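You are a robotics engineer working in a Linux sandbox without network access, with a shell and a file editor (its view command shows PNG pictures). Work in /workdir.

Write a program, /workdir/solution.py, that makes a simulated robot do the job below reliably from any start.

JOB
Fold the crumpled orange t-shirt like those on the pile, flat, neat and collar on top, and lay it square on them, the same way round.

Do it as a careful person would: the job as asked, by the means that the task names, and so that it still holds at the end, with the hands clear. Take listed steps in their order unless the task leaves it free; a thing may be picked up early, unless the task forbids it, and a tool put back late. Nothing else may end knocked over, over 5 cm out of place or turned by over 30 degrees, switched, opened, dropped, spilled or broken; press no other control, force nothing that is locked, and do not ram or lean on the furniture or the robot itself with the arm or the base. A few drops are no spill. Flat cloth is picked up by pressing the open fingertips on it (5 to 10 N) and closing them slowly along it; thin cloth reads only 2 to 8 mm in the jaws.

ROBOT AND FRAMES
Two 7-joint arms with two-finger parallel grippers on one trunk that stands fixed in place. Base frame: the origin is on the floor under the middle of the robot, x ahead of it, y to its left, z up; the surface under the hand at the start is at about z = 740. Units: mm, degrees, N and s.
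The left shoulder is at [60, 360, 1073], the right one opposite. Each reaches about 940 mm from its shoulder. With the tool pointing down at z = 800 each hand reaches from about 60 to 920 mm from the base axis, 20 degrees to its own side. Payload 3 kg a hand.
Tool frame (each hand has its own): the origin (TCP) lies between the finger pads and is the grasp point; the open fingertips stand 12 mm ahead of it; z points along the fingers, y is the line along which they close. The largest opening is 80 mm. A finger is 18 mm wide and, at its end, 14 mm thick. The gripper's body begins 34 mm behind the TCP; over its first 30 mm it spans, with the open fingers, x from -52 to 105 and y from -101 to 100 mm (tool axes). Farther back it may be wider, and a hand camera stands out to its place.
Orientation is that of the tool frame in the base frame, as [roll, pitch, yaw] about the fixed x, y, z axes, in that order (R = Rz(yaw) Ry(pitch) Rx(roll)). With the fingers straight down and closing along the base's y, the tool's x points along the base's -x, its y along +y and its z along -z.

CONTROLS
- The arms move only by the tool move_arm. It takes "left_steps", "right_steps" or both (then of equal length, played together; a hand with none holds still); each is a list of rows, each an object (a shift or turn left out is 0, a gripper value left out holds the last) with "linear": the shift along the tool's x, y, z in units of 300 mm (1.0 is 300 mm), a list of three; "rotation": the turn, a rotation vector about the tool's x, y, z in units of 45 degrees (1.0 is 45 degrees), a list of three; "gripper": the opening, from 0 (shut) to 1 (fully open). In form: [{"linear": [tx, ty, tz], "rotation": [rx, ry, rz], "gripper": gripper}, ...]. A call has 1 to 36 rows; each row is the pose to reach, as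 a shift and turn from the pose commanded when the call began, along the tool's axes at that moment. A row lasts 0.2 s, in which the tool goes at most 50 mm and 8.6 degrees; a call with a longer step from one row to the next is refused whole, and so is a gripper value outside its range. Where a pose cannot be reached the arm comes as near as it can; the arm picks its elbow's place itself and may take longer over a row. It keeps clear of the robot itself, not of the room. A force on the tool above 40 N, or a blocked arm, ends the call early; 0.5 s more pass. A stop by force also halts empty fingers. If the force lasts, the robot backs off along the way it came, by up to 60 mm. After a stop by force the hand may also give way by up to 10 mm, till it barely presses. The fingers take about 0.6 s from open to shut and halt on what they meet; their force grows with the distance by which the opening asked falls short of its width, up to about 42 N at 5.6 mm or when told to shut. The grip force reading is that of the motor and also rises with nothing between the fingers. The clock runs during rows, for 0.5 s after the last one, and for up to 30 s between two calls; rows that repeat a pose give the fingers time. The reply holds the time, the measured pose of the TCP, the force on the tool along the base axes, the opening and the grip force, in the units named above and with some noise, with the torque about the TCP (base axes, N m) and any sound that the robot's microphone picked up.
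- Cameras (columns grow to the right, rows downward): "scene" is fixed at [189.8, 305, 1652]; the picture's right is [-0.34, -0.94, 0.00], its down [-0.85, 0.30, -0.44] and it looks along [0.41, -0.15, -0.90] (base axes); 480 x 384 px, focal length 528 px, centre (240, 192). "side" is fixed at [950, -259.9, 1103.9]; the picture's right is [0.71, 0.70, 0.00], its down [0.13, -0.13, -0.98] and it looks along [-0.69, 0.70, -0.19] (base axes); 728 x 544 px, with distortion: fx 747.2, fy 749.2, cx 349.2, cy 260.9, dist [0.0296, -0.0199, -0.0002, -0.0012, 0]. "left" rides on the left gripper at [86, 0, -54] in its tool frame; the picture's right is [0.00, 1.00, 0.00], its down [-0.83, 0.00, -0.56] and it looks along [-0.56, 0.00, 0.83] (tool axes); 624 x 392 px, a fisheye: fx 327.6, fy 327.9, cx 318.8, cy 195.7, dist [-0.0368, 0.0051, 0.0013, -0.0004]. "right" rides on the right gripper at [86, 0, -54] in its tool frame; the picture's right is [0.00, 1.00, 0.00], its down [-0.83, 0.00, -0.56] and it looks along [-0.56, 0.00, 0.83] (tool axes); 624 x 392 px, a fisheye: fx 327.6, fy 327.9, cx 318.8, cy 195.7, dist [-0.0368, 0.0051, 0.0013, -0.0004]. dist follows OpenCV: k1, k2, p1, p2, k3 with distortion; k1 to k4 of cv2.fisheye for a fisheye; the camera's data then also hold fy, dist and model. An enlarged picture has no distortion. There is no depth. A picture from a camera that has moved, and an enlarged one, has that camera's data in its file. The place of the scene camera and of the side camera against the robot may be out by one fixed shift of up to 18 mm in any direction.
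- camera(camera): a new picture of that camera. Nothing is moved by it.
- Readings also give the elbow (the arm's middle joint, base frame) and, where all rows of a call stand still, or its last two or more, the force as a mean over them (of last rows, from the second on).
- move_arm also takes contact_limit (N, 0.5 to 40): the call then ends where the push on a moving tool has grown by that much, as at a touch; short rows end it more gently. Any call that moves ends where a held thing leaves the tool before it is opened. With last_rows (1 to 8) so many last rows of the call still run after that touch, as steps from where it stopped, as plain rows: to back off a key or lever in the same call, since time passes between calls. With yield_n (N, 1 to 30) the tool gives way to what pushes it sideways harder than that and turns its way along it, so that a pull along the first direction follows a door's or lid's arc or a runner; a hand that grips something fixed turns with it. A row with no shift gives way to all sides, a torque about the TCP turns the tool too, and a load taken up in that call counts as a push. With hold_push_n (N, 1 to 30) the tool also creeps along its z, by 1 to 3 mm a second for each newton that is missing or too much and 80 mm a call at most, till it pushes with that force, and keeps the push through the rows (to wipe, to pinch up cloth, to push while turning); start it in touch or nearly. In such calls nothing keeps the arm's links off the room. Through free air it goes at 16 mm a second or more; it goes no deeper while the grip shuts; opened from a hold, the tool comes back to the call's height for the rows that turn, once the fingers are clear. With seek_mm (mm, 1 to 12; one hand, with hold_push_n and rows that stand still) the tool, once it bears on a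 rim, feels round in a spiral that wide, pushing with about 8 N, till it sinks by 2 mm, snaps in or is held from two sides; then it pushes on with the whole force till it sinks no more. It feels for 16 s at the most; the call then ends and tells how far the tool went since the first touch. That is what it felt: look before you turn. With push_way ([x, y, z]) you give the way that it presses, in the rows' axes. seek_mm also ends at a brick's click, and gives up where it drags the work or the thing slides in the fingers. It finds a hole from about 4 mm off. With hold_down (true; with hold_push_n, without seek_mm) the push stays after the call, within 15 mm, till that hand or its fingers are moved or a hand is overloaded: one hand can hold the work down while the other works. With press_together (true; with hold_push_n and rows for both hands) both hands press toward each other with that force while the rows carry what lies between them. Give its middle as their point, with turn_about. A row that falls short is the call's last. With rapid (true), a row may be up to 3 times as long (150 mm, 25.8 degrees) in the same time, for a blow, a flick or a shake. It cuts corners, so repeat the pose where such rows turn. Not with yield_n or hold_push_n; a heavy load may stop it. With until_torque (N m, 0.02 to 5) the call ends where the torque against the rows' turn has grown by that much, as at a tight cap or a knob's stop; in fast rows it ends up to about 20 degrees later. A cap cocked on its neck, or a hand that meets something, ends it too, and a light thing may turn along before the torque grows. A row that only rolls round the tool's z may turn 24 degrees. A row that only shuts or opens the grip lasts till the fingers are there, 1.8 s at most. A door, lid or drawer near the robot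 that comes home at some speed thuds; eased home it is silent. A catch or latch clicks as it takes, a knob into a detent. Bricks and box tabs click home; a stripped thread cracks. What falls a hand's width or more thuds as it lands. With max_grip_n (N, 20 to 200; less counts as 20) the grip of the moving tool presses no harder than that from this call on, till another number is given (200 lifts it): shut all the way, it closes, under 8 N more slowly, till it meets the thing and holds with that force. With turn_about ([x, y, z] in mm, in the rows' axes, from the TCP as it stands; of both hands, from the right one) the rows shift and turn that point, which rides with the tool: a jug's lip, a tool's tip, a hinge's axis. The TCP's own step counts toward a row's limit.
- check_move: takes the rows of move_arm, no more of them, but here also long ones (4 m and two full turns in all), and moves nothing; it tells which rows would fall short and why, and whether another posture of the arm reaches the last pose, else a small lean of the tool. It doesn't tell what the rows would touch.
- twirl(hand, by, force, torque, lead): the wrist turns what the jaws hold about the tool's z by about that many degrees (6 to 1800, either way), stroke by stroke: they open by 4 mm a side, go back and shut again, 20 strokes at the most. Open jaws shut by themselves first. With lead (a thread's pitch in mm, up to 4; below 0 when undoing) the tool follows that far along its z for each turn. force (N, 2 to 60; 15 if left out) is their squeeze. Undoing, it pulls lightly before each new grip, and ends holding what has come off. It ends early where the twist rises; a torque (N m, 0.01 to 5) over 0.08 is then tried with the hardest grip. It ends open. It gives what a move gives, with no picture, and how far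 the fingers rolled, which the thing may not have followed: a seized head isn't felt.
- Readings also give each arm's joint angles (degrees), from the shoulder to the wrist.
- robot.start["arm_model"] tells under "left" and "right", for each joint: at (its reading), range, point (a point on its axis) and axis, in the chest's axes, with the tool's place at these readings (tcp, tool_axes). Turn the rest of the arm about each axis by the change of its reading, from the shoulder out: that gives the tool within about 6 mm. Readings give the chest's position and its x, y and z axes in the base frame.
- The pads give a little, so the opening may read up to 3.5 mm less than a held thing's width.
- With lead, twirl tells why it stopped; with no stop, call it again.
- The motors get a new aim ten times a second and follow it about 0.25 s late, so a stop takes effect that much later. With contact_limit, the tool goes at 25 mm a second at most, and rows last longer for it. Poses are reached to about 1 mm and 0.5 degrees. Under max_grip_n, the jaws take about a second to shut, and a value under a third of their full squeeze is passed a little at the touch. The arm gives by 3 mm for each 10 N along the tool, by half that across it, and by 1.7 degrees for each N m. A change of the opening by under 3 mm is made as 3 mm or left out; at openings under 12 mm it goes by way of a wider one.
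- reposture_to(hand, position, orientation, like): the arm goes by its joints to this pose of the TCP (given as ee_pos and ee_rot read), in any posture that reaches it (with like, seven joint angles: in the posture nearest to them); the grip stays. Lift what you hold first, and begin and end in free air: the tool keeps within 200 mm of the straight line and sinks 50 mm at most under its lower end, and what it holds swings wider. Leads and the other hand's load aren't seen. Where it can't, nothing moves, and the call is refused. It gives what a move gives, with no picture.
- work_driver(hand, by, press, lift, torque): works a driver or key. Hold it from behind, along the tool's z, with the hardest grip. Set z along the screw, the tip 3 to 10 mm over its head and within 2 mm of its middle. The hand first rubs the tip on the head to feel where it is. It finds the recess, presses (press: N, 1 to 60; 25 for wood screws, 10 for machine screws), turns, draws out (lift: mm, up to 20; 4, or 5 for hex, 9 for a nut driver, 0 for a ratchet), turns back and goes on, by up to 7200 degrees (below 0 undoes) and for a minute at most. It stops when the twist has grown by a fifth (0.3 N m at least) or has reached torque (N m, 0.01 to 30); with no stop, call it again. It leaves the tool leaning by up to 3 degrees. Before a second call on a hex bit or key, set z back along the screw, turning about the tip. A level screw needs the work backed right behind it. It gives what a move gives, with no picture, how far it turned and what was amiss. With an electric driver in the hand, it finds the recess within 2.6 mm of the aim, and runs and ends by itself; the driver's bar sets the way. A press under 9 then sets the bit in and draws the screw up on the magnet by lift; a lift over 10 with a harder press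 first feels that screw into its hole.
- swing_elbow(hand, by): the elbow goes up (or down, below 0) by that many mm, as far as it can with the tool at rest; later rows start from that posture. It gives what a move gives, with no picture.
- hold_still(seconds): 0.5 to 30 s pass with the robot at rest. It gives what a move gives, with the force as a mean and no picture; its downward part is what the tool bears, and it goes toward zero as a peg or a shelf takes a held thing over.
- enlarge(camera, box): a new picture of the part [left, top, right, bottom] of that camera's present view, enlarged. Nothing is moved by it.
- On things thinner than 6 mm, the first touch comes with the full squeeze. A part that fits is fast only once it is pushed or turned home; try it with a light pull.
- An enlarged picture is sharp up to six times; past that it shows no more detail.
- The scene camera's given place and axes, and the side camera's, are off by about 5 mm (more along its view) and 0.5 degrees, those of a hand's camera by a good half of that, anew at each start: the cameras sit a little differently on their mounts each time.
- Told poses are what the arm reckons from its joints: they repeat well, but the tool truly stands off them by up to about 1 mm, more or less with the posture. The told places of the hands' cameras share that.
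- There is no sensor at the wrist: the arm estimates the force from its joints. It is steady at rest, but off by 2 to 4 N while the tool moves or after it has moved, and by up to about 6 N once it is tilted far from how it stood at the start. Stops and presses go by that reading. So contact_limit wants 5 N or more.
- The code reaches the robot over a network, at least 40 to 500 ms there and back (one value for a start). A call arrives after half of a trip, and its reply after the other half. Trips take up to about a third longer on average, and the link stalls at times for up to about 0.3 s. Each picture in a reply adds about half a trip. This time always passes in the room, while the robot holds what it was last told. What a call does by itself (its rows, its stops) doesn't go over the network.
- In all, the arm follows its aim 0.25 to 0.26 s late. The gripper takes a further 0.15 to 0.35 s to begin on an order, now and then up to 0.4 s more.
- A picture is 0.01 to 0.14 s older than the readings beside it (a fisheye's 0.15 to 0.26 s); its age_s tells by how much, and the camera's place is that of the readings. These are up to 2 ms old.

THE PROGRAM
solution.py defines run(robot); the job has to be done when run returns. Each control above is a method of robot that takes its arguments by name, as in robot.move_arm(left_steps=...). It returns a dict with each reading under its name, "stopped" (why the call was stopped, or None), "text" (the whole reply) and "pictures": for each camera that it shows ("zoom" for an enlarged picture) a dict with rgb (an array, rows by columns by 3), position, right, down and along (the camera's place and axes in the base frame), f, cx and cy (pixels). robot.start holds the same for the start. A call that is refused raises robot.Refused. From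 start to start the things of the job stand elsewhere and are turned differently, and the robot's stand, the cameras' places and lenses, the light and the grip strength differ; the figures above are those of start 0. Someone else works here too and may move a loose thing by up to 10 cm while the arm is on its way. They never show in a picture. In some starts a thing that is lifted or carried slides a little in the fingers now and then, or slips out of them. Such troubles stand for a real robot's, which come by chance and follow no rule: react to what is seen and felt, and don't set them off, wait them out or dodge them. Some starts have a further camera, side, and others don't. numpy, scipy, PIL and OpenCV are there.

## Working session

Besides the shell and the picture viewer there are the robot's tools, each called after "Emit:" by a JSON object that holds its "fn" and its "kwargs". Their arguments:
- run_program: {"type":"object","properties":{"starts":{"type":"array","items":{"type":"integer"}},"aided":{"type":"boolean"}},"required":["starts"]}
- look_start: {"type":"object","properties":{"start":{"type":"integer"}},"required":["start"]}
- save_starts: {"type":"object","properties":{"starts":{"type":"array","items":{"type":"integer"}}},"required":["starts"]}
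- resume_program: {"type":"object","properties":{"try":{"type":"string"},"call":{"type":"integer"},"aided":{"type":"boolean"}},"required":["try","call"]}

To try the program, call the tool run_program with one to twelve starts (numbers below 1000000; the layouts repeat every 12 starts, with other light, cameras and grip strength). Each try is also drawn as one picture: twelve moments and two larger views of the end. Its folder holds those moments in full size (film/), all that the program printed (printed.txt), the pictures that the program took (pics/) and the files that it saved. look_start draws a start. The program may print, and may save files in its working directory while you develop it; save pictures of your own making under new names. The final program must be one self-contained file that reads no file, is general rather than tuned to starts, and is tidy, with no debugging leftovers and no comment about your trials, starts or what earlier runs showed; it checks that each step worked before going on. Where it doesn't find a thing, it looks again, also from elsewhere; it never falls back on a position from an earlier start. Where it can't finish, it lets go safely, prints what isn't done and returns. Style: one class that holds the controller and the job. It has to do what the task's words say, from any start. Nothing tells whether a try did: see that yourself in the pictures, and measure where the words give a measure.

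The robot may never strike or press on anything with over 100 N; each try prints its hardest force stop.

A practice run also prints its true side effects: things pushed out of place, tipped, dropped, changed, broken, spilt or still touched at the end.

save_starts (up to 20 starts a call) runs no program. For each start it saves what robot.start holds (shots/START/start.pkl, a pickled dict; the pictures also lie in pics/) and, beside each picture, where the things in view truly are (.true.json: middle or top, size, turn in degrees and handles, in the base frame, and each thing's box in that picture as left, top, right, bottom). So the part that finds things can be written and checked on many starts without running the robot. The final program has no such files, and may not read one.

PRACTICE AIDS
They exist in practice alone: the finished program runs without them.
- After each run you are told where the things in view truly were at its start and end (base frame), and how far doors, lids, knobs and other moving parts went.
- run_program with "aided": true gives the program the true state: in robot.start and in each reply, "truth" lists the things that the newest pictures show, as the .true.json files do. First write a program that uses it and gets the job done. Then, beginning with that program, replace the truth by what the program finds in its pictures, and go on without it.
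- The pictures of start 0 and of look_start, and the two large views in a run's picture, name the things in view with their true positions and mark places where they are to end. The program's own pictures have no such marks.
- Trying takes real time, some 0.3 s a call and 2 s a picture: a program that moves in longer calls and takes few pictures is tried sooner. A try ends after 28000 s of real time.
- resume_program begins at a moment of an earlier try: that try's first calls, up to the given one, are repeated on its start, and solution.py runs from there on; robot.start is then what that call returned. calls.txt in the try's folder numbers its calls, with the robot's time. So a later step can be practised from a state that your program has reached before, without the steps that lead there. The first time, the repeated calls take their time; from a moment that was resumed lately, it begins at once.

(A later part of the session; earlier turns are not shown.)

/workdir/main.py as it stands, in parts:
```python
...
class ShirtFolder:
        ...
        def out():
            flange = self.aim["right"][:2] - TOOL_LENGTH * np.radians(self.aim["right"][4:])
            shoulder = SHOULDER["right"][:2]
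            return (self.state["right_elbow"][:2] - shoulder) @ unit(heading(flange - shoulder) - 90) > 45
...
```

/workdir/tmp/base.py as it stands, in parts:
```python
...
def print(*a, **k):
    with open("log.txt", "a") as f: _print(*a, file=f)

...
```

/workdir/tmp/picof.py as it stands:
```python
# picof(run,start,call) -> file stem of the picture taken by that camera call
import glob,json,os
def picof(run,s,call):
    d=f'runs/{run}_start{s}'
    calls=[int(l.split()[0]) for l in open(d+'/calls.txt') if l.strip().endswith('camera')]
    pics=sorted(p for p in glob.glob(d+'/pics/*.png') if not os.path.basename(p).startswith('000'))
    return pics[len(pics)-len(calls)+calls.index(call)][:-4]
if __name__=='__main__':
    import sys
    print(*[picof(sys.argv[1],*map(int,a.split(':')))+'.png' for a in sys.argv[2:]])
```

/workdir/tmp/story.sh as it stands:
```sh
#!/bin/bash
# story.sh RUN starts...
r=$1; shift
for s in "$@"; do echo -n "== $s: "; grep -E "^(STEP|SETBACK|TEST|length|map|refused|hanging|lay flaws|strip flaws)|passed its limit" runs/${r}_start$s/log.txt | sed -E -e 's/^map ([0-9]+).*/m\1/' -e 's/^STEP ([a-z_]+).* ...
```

View /workdir/tmp/c.png

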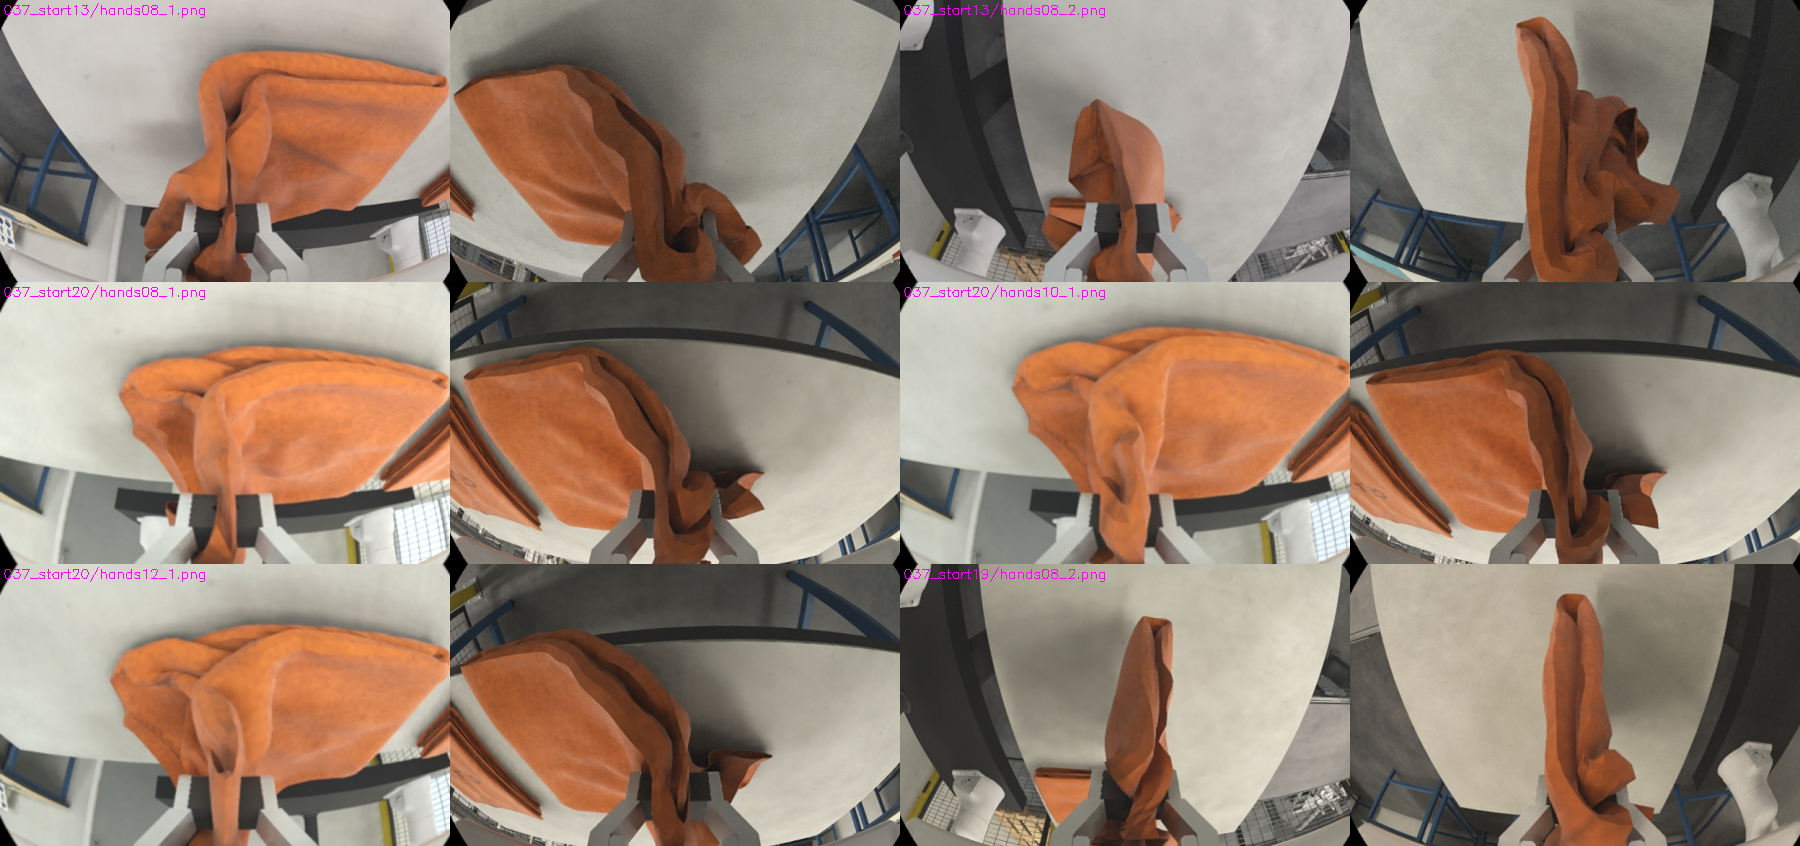

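```bash
cd /workdir && cat > tmp/scooptab.py <<'E'
# scooptab.py hand RUN starts: per call of the packet scoop: gap/tilt/force/moment, then openings in the lift
import sys,re,numpy as np
sys.path.insert(0,'.')
from main import *
hand,run_=sys.argv[1:3]
for s in sys.argv[3].split(','):
    L=open(f'runs/{run_}_start{s}/log.txt').read().split('\n')
    B={int(b.split()[0]):b for b in open(f'runs/{run_}_start{s}/full.txt').read().split('--- #')[1:]}
    for i in [i for i,l in enumerate(L) if l.startswith('STEP lay_on')][:2]:
        d=next((d for d in range(i,len(L)) if L[d].startswith('dip right')),None)
        if d is None: continue
        n=int(L[d+1].split()[0][1:]); out=[]; os_=[]
        for k in [k for k in B if k>=n-1][:14]:
            st={a:eval(v) for a,v in re.findall(r'^(\w+(?: angles)?): (\[.*\]|[-\d.]+)$',B[k],re.M)}
            o=st[hand+'_opening']; R=Rotation.from_euler('xyz',st[hand+'_ee_rot'],degrees=True)
            tips=R.apply([[x,y*(o/2+14),12] for x in(-9,9) for y in(-1,1)]); gap=st[hand+'_ee_pos'][2]+tips[tips[:,1]>0,2].min()-740
            if o>20 and os_: break
            if o>20 or not os_: out.append(f"{gap:.1f}/{-np.degrees(R.apply([0,0,1])[1]):.0f}/{st[hand+'_contact_force'][2]:.0f}/{st[hand+'_moment'][0]:+.2f}")
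            if o<20 and (not os_ or o!=os_[-1]): os_.append(o)
        print(s,*out,os_[:4])
E
python tmp/scooptab.py left 037 12,13,14,16,19,20,21; echo; python tmp/scooptab.py right 037 12,13,14,16,19,20,21; echo; python tmp/scooptab.py left 035 0,1,2,3,4,5,6,7,8,9,10;  python tmp/scooptab.py left 036 1,2,4,6,9; python tmp/pregrip.py left 037:13,20,12,14,16,19; cp tmp/c.png tmp/c1.png;  python tmp/pregrip.py right 037:13,20,12,14,16,19; python -c "
import cv2,numpy as np; cv2.imwrite('tmp/c.png',np.vstack([cv2.imread('tmp/c1.png'),cv2.imread('tmp/c.png')]))"
```

```text
12 3.1/5/2/+0.08 1.3/6/2/+0.14 2.3/6/2/-0.06 1.8/6/4/-0.07 3.2/6/4/-0.19 2.2/8/6/-0.01 5.7/8/9/-0.11 [7.4, 7.1, 6.8]
13 1.2/4/5/-0.20 1.3/4/8/-0.26 2.6/4/8/-0.24 1.7/5/8/-0.22 3.3/4/12/+0.02 1.7/6/9/-0.02 4.3/6/11/+0.01 [8.8, 6.6, 6.4]
14 4.0/4/2/+0.14 0.8/6/3/+0.06 1.9/6/3/-0.16 1.9/6/3/-0.15 3.7/6/4/+0.17 1.7/8/5/-0.04 6.4/9/12/-0.27 [10.0, 8.2, 8.0]
16 3.8/5/1/-0.44 1.3/6/4/-0.58 2.8/6/4/-0.47 2.0/7/5/-0.29 3.8/7/5/-0.24 2.2/9/4/-0.39 6.4/9/10/-0.10 [8.0, 7.2, 6.8]
19 1.3/5/3/-0.19 1.6/4/6/+0.01 3.2/4/8/-0.05 1.3/6/7/-0.11 3.2/5/9/-0.17 1.7/7/9/-0.25 5.2/7/13/-0.34 [8.8, 7.7]
20 3.1/4/3/+0.09 1.4/5/4/-0.14 3.1/5/7/-0.06 1.8/6/5/+0.13 3.7/6/8/-0.03 2.5/8/10/+0.27 3.8/8/10/+0.03 [8.6, 6.9]
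20 4.3/4/1/+0.18 1.6/6/1/+0.02 3.1/6/3/-0.01 1.7/7/2/+0.08 3.5/7/3/+0.16 2.1/9/2/+0.10 5.0/9/6/+0.14 [6.9]
21 3.2/4/2/-0.02 1.5/5/3/-0.25 2.6/5/4/-0.14 1.8/6/4/-0.10 3.4/6/6/+0.02 2.5/8/6/-0.04 4.1/8/3/+0.11 6.7/9/5/+0.05 [7.6, 7.0, 6.8]

12 2.2/4/6/+0.06 1.2/4/8/-0.18 2.2/4/8/-0.06 2.4/4/7/+0.03 3.9/4/7/+0.09 2.1/6/9/+0.03 5.3/6/10/+0.08 [8.6, 8.2, 8.0]
13 2.9/4/0/+0.04 1.4/4/1/-0.05 2.4/4/2/-0.07 2.1/5/2/-0.04 3.5/5/4/+0.06 2.1/7/5/+0.18 7.0/7/8/+0.18 [8.8, 8.0, 7.6]
14 1.1/4/3/-0.12 0.4/4/4/-0.37 2.0/3/4/-0.21 2.0/3/4/-0.21 2.9/3/6/-0.13 1.9/5/4/-0.36 4.1/5/7/-0.24 [7.9, 7.5, 7.1]
16 2.4/4/3/-0.11 1.5/4/6/-0.14 2.4/4/5/-0.24 1.9/5/6/-0.11 3.9/4/6/-0.29 1.8/7/6/-0.10 5.0/7/8/-0.08 [8.0, 7.6, 7.2]
19 2.8/4/0/+0.00 0.7/5/1/-0.03 2.7/5/1/-0.19 1.5/6/2/+0.00 3.2/6/3/+0.09 2.0/8/2/-0.01 5.1/7/6/-0.09 [10.1, 9.2, 9.0]
20 2.4/3/3/-0.27 1.1/4/4/-0.29 2.8/4/3/-0.30 1.3/5/4/-0.31 3.2/5/5/-0.30 2.1/6/4/-0.19 6.4/6/9/+0.00 [9.6, 9.2]
20 2.7/4/3/-0.16 1.1/4/5/-0.31 2.4/5/6/-0.27 2.0/5/5/-0.22 3.4/5/8/-0.31 1.9/7/6/-0.29 4.4/7/8/-0.14 [10.6, 9.9]
21 1.3/4/5/+0.29 1.8/3/6/-0.16 3.2/3/8/-0.07 1.2/5/7/+0.11 3.1/4/8/+0.18 2.1/6/8/+0.08 4.3/6/4/+0.05 5.5/6/6/-0.10 [8.4, 8.1]

0 1.3/5/2/+0.09 1.5/5/2/+0.11 6.0/5/8/+0.16 [7.1, 6.1]
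0 0.6/5/4/+0.06 3.4/4/4/-0.17 5.9/4/8/+0.10 [8.3, 8.0, 7.7]
1 2.0/5/2/-0.17 1.4/5/3/-0.29 5.6/4/6/-0.26 [6.6, 5.9, 4.5]
2 3.4/4/2/-0.06 1.5/5/3/-0.14 6.5/5/7/-0.12 [7.8, 7.4, 7.0, 7.4]
3 2.0/5/3/+0.07 1.8/4/6/-0.05 7.5/4/10/-0.03 [8.4, 6.0]
4 5.2/4/3/+0.06 1.4/6/2/-0.20 9.2/6/11/+0.13 [9.0, 8.2, 7.6, 7.1]
5 5.0/4/2/-0.10 0.4/6/6/-0.32 6.9/6/7/-0.24 [5.7, 4.8, 4.5]
6 4.3/5/0/+0.28 2.2/6/1/+0.23 8.1/6/12/+0.32 [7.3, 7.0, 6.5]
7 2.3/5/2/+0.03 1.5/5/3/+0.01 6.3/5/7/+0.19 [8.4, 7.7, 7.5]
8 1.0/5/3/-0.13 2.2/4/3/-0.01 6.0/3/6/-0.16 [8.1, 7.3, 7.5]
8 2.7/4/3/-0.08 1.9/4/5/-0.15 6.3/4/9/-0.14 [8.6, 6.8, 6.5]
9 3.6/4/1/+0.18 1.4/5/4/+0.11 7.3/5/8/+0.14 [8.4, 6.7, 6.5]
10 4.3/5/3/+0.02 1.1/6/3/-0.04 7.7/6/11/+0.08 [9.6, 8.8, 8.6, 8.4]
1 4.7/4/2/-0.04 1.3/6/1/-0.10 7.8/6/9/-0.09 [6.6, 5.6]
1 5.1/4/2/-0.20 1.2/6/2/-0.02 8.2/6/9/+0.00 [8.0, 7.7, 7.3]
2 2.9/4/4/-0.31 1.3/5/6/-0.19 5.7/5/13/-0.01 [5.9, 5.5, 5.2]
4 2.5/4/7/-0.09 1.9/4/7/-0.23 6.8/4/12/-0.01 [9.0, 8.4, 8.0]
6 5.6/4/3/+0.26 0.7/7/5/+0.40 7.3/7/7/+0.35 [7.3, 7.0, 6.5, 6.8]
9 2.3/4/2/-0.05 1.3/4/5/-0.04 5.8/5/9/+0.19 [6.7, 4.8, 5.0]
9 3.1/4/2/+0.06 1.0/5/3/-0.09 6.8/5/8/-0.13 [8.9, 8.4, 7.9, 7.7]Traceback (most recent call last):
  File "/workdir/tmp/pregrip.py", line 23, in <module>
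    cv2.putText(t,f'{run} s{s} {o[2]} {o[4]} '+L[d-1+h].split()[-1],(3,16),0,.55,(255,0,0),1); T.append(t)
                                       ~^^^
IndexError: list index out of range
Traceback (most recent call last):
  File "/workdir/tmp/pregrip.py", line 23, in <module>
    cv2.putText(t,f'{run} s{s} {o[2]} {o[4]} '+L[d-1+h].split()[-1],(3,16),0,.55,(255,0,0),1); T.append(t)
                                       ~^^^
IndexError: list index out of range
```

View /workdir/tmp/c.png

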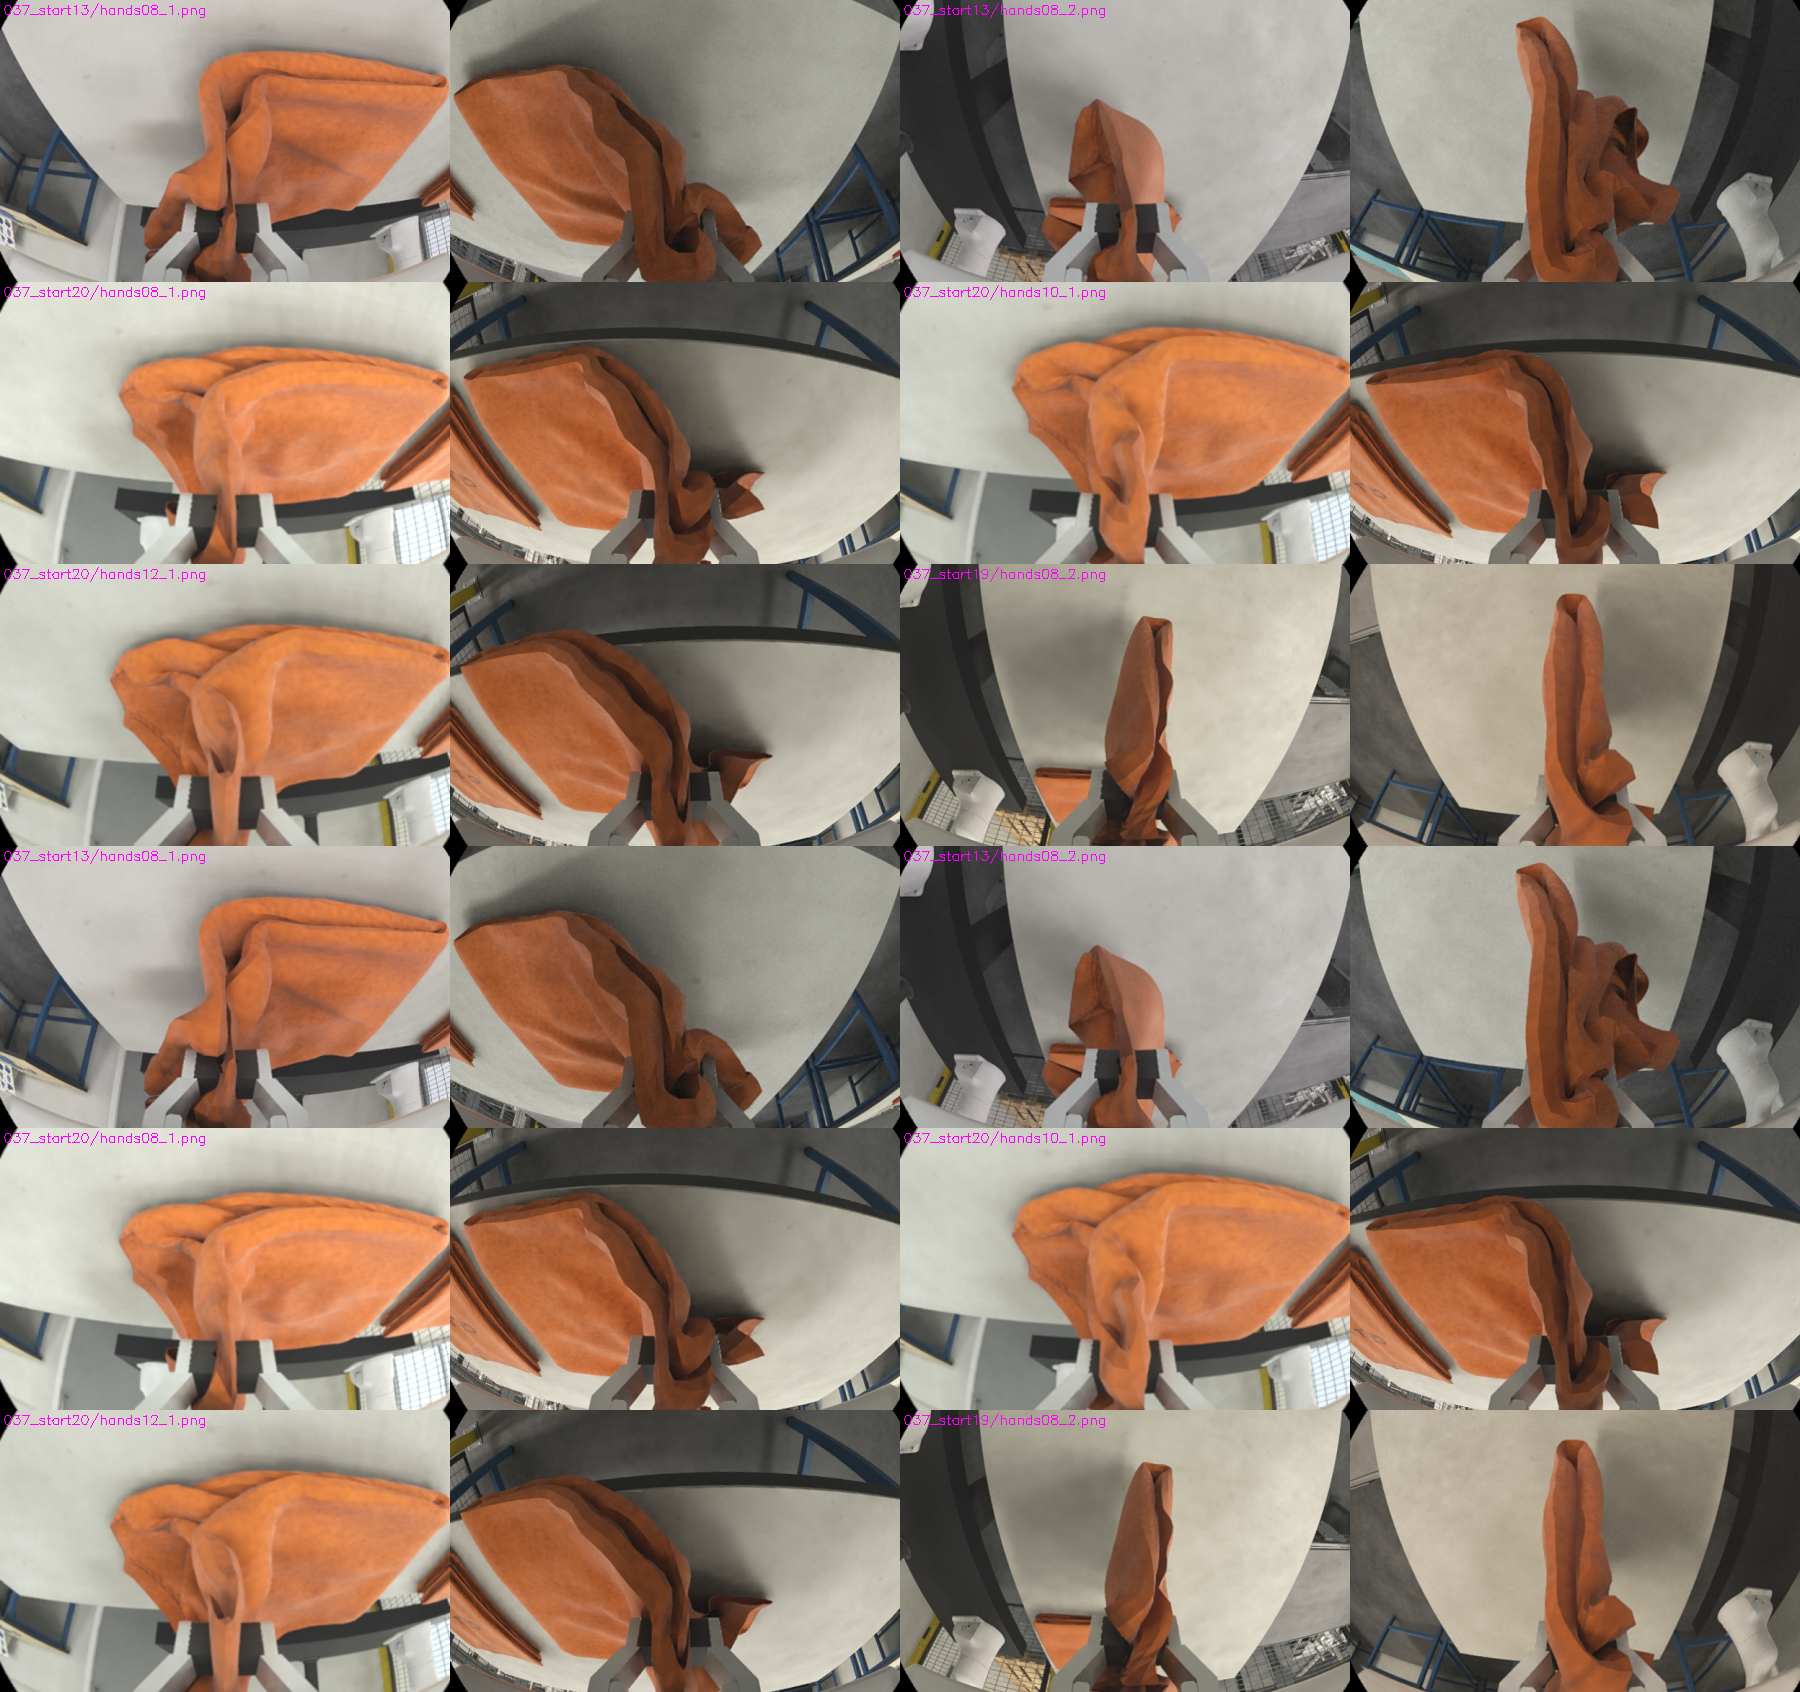

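```bash
cd /workdir && for r in 020 029 034; do echo "== $r"; grep -n "PACKET_BITE\b.*=\|BITE = \|sweep \*\|self.pinch.*BITE\|SWEEP" runs/${r}_start3/solution.py | cut -c1-230 | head -8; done; sed -i 's/{o\[2\]} {o\[4\]} /{o[-1]} /' tmp/pregrip.py; python tmp/pregrip.py left 037:13,20,12,14,16,19; cp tmp/c.png tmp/c1.png;  python tmp/pregrip.py right 037:13,20,12,14,16,19; cp tmp/c.png tmp/c2.png; python - <<'E'
import cv2,numpy as np
T=[]
for s,k in [(13,5),(20,5),(20,7),(20,9),(12,5),(14,5)]:
    a=cv2.imread(f'runs/037_start{s}/map{k:02d}.png',-1); r,c=np.nonzero(a[...,3]==255); c0=c.min()-10; r0=r[c<c0+60].min()-12
    im=a[r0:r0+165,c0:c0+165,:3].astype(np.float32); im=np.clip(im+1.0*(im-cv2.GaussianBlur(im,(0,0),5)),0,255).astype(np.uint8)
    im=cv2.resize(im,(300,300),interpolation=cv2.INTER_CUBIC); cv2.putText(im,f's{s} m{k}',(3,16),0,.55,(255,0,0),1); T.append(im)
cv2.imwrite('tmp/c.png',np.vstack([cv2.imread('tmp/c1.png'),cv2.imread('tmp/c2.png'),np.hstack(T)]))
E
```

```text
== 020
29:HEM_BITE, PACKET_BITE = 38.0, 46.0
30:HEM_SWEEP, PACKET_SWEEP = 1.0, 1.0
292:                shifts = sweep * (opening / 2 - 4) * np.array([0, 0.1, 0.3, 0.5, 0.7, 0.9, 1])
609:        self.pinch({hand: self.abreast(frame, hand, s + HEM_BITE / 2 - 5, w, 0) for hand, (s, w) in hem.items()}, HEM_BITE + 10, 22, 6, 3.3, HEM_SWEEP)
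671:        self.pinch({hand: self.abreast(frame, hand, s - PACKET_BITE / 2 + 5, w, 0, -4) for hand, (s, w) in corners.items()}, PACKET_BITE + 10, 36, 6, 3.0, PACKET_SWEEP)
792:VARIANTS = {k: dict(HEM_SWEEP=(0.4, 1.0)[a], PACKET_SWEEP=(0.5, 1.0)[b], PACKET_BITE=(44.0, 54.0)[c], TUG_OPENING=(28.0, 40.0)[d], TUG_HEIGHT=(20.0, 45.0)[f])
== 029
33:HEM_BITE, PACKET_BITE = 38.0, 50.0
35:TUG_BACK, TUG_SWEEP, TUG_OPENING, TUG_HEIGHT = 18.0, 0.0, 40.0, 20.0
357:                shifts = sweep * (opening / 2 - 4) * np.array([0, 0.1, 0.3, 0.5, 0.7, 0.9, 1])
775:        self.pinch({hand: self.abreast(frame, hand, s + HEM_BITE / 2 - 5, w, 0) for hand, (s, w) in hem.items()}, HEM_BITE + 10, 22, 6, 3.3, 0.5)
850:        self.pinch({hand: self.abreast(frame, hand, s - PACKET_BITE / 2 + 5, w, 0, -4) for hand, (s, w) in corners.items()}, PACKET_BITE + 10, 36, 6, 3.0, 0.5)
931:        self.pinch({hand: self.abreast(top, hand, -starts[hand], w, PILE_HEIGHT) for hand, w in ws.items()}, TUG_OPENING, 36, 5, 2.0, TUG_SWEEP)
1063:VARIANTS = {k: dict(TUG_BACK=a, TUG_SWEEP=b, TUG_HEIGHT=c) for k, (a, b, c) in enumerate([(18,0,20), (12,0,20), (18,0.5,20), (12,0.5,20), (18,0,20), (6,0.5,20), (18,-1,20), (12,0,35), (18,0,20), (24,0,20), (12,0.5,35), (6,0,2
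== 034
33:HEM_BITE, PACKET_BITE, INSET = 40.0, 53.0, 29.0
360:                shifts = sweep * (opening / 2 - 4) * np.array([0, 0.1, 0.3, 0.5, 0.7, 0.9, 1])
810:        self.pinch({hand: self.abreast(frame, hand, s + HEM_BITE / 2 - 5, w, 0) for hand, (s, w) in hem.items()}, HEM_BITE + 10, 22, 6, 3.3, 0.5)
888:        self.pinch({hand: self.abreast(frame, hand, s - PACKET_BITE / 2 + 5, w, 0, -4) for hand, (s, w) in corners.items()}, PACKET_BITE + 10, 36, 6, 3.0, 0.5)
```

View /workdir/tmp/c.png

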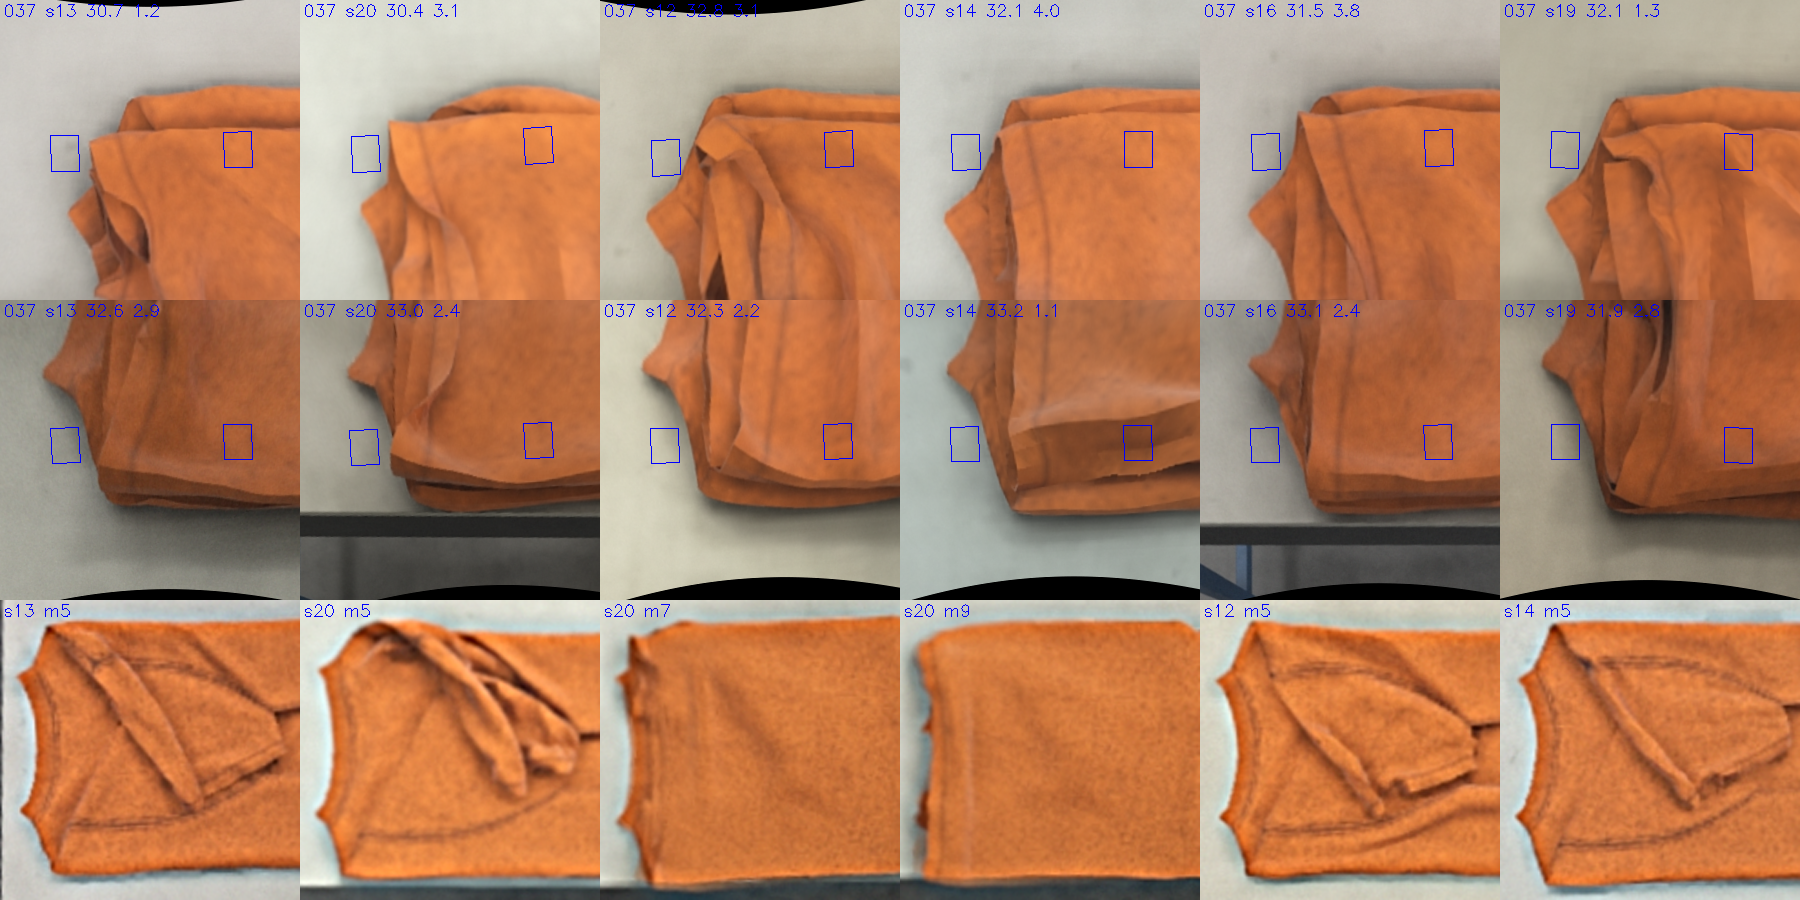

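```bash
cd /workdir && for s in 0 1 2 3 4 5 6 7 8 9 10 11; do f=runs/020_start$s/log.txt; echo -n "$s $(grep -m1 variant $f | grep -oE "PACKET_SWEEP': [0-9.]+, 'PACKET_BITE': [0-9]+" | tr -dc '0-9. ') "; tac $f | sed '/^corners/q' | tac | grep '^  #' | grep -oE " o[0-9.]+" | tr -d ' o' | paste - - | awk '$1<15&&$2<15{printf "%s/%s ", $1,$2; n++} n>0&&$1>20{exit}'; echo; done; echo; sed -n '/^work/p;/^table/p' runs/037_start18/log.txt | head -2; sed -n '/^map 3 /,/^SETBACK/p' runs/037_start18/log.txt | grep -vE "^(share|chest|hem)" | sed -e 's/ cor .*//' | cut -c1-150 | sed -n '1,3p;10,30p' | head -22; grep -h -A1 "STEP fold_far" runs/03[567]_start{3,4,5,6,8,16,20}/log.txt 2>/dev/null | grep chest | tr '\n' ';'; bash tmp/story.sh 037 3 5 10 11
```

```text
0  1.0  44 2.2/3.1 2.2/3.1 2.2/3.1 
1  0.5  54 5.2/6.6 5.2/6.6 5.2/6.3 4.9/5.9 4.9/5.9 4.9/5.9 
2  1.0  44 8.5/7.0 8.5/7.0 7.0/4.8 6.7/4.8 6.7/4.8 7.4/4.8 
3  1.0  54 7.2/7.4 7.2/7.4 6.5/7.2 6.0/7.2 6.2/7.2 
4  0.5  44 6.7/7.3 6.7/7.3 5.7/6.1 5.2/4.8 5.9/5.0 
5  1.0  44 6.6/8.1 6.6/8.1 5.1/6.9 5.1/6.6 5.1/7.5 
6  0.5  54 7.8/6.8 7.8/6.8 7.0/6.8 7.0/6.5 7.0/6.5 7.0/6.5 
7  0.5  54 8.8/7.7 8.8/7.7 7.7/7.5 7.5/7.0 7.5/7.0 7.9/7.5 
8  1.0  54 7.0/7.3 7.0/7.3 6.5/6.5 6.2/6.2 6.5/6.8 
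9  1.0  44 6.2/6.7 6.2/6.7 5.3/4.8 4.6/4.8 4.6/4.8 4.8/4.8 
10  1.0  44 3.8/3.6 
11  0.5  54 7.3/6.6 7.1/6.6 4.4/6.5 4.2/6.5 4.2/6.5 4.4/6.6 

table 420.0 522.0 -782.0
work [ 570. -168.]
map 3 after call 38 774.0 own [[511, -197, 746], [713, -215, 742], [872, 318, 741], [558, 281, 749]] neck [520.0, 453.0, 742.0]
STEP fold_near_side 0 False
spots [675.6 412. ] [ 626.8 -177.8] 591.8
  #47 t=107.1 (1181) l[955,392,1292] F[0,-1,0] o3.4 j[-7,46,24,-95] r[939,-218,1215] F[1,2,2] o3.1 j[14,48,36,-76]
touch 310.0 611.0
  #48 t=113.3 (1250) l[447,458,768] F[1,0,2] o3.4 j[-5,154,7,-112] r[443,-153,768] F[1,0,0] o3.1 j[10,147,12,-46]
  #49 t=115.0 (1269) l[447,457,768] F[0,-1,2] o40.3 j[-5,154,8,-111] r[443,-153,768] F[1,0,0] o40.0 j[10,147,12,-46]
  #50 t=116.7 (1286) l[415,458,848] F[0,0,0] o40.3 j[-12,162,19,-104] r[410,-153,847] F[0,1,0] o40.0 j[23,155,21,-56]
work [ 570. -168.]
  #51 t=120.4 (1289) l[590,330,1292] F[-1,-1,0] o80.0 j[1,71,114,4] r[548,-169,1292] F[0,0,-1] o80.0 j[21,75,112,22]
pile [ 623. -495.] 0.0 [354. 278.]
map 4 after call 53 764.0 own [[797, -182, 742], [522, -172, 748], [627, 377, 748], [913, 351, 742]] neck [569.0, 492.0, 742.0]
lay flaws [ 0.4  0.2  0.   0.5  0.5  0.1 -0.1]
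STEP fold_far_side 1 True
spots -95.6 -220.2 -578.2 -101.3 0.0
SETBACK the shirt lies out of reach
chest [564. 560.] 88.5 89.01351 80.78365;chest [556. 556.] 90.0 83.49727 73.58293;chest [558. 552.] 88.5 88.013466 75.79171;chest [556. 544.] 88.5 89.25001 65.1045;chest [556. 508.] 90.0 88.95453 83.47206;chest [558. 512.] 90.0 92.15626 71.15299;chest [556. 504.] 88.5 84.77834 55.321842;chest [552. 508.] 90.0 86.038605 80.78561;chest [564. 710.] 87.0 93.681435 82.98935;chest [546. 672.] 88.5 85.20349 67.480736;chest [562. 548.] 90.0 93.3098 63.254612;chest [566. 658.] 88.5 95.70909 56.177074;== 3: m1 shake_out TEST DROP ['left'] !slipped from the left hand open_out length 754.0 m2 m3 m4 fold_near_side m5 lay[0.3 0.5 0.5 0.2 0.3 0.3 0.1] 
== 5: m1 shake_out TEST DROP ('left', 'right') !slipped from the left and the right hand m2 take_tip length 714.0 m3 m4 !collar does not show open_out length 712.0 m5 take_tip length 756.0 m6 m7 m8 fold_near_side m9 fold_near_side m10 lay[1.4 0.5 0.2 0.7 0.7 0.6 0.7] fold_near_side m11 fold_near_side 
== 10: m1 shake_out TEST DROP ['right'] !slipped from the right hand open_out length 766.0 m2 take_tip length 662.0 m3 take_tip length 650.0 m4 take_tip length 728.0 m5 m6 m7 take_tip [40N #131] length 722.0 m8 m9 !collar does not show open_out length 738.0 m10 take_tip length 742.0 m11 m12 
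== 11: m1 shake_out TEST DROP ['right'] !slipped from the right hand open_out length 778.0 m2 take_tip length 702.0 m3 !lies out of reach open_out length 702.0 m4 take_tip length 758.0 m5 !slipped from the right hand open_out length 686.0 m6 take_tip length 710.0 m7 m8 !collar does not show open_out length 742.0 m9 take_tip length 750.0 m10 m11 !collar does not show length 756.0 
```

```bash
cd /workdir && python tmp/tiles.py 6 0.8 037:5:2,3,4,5,6,7,8,9,10,11,12,13 037:10:2,3,4,5,6,7,8,9,10,11,12,13
```

```text
(no output)
```

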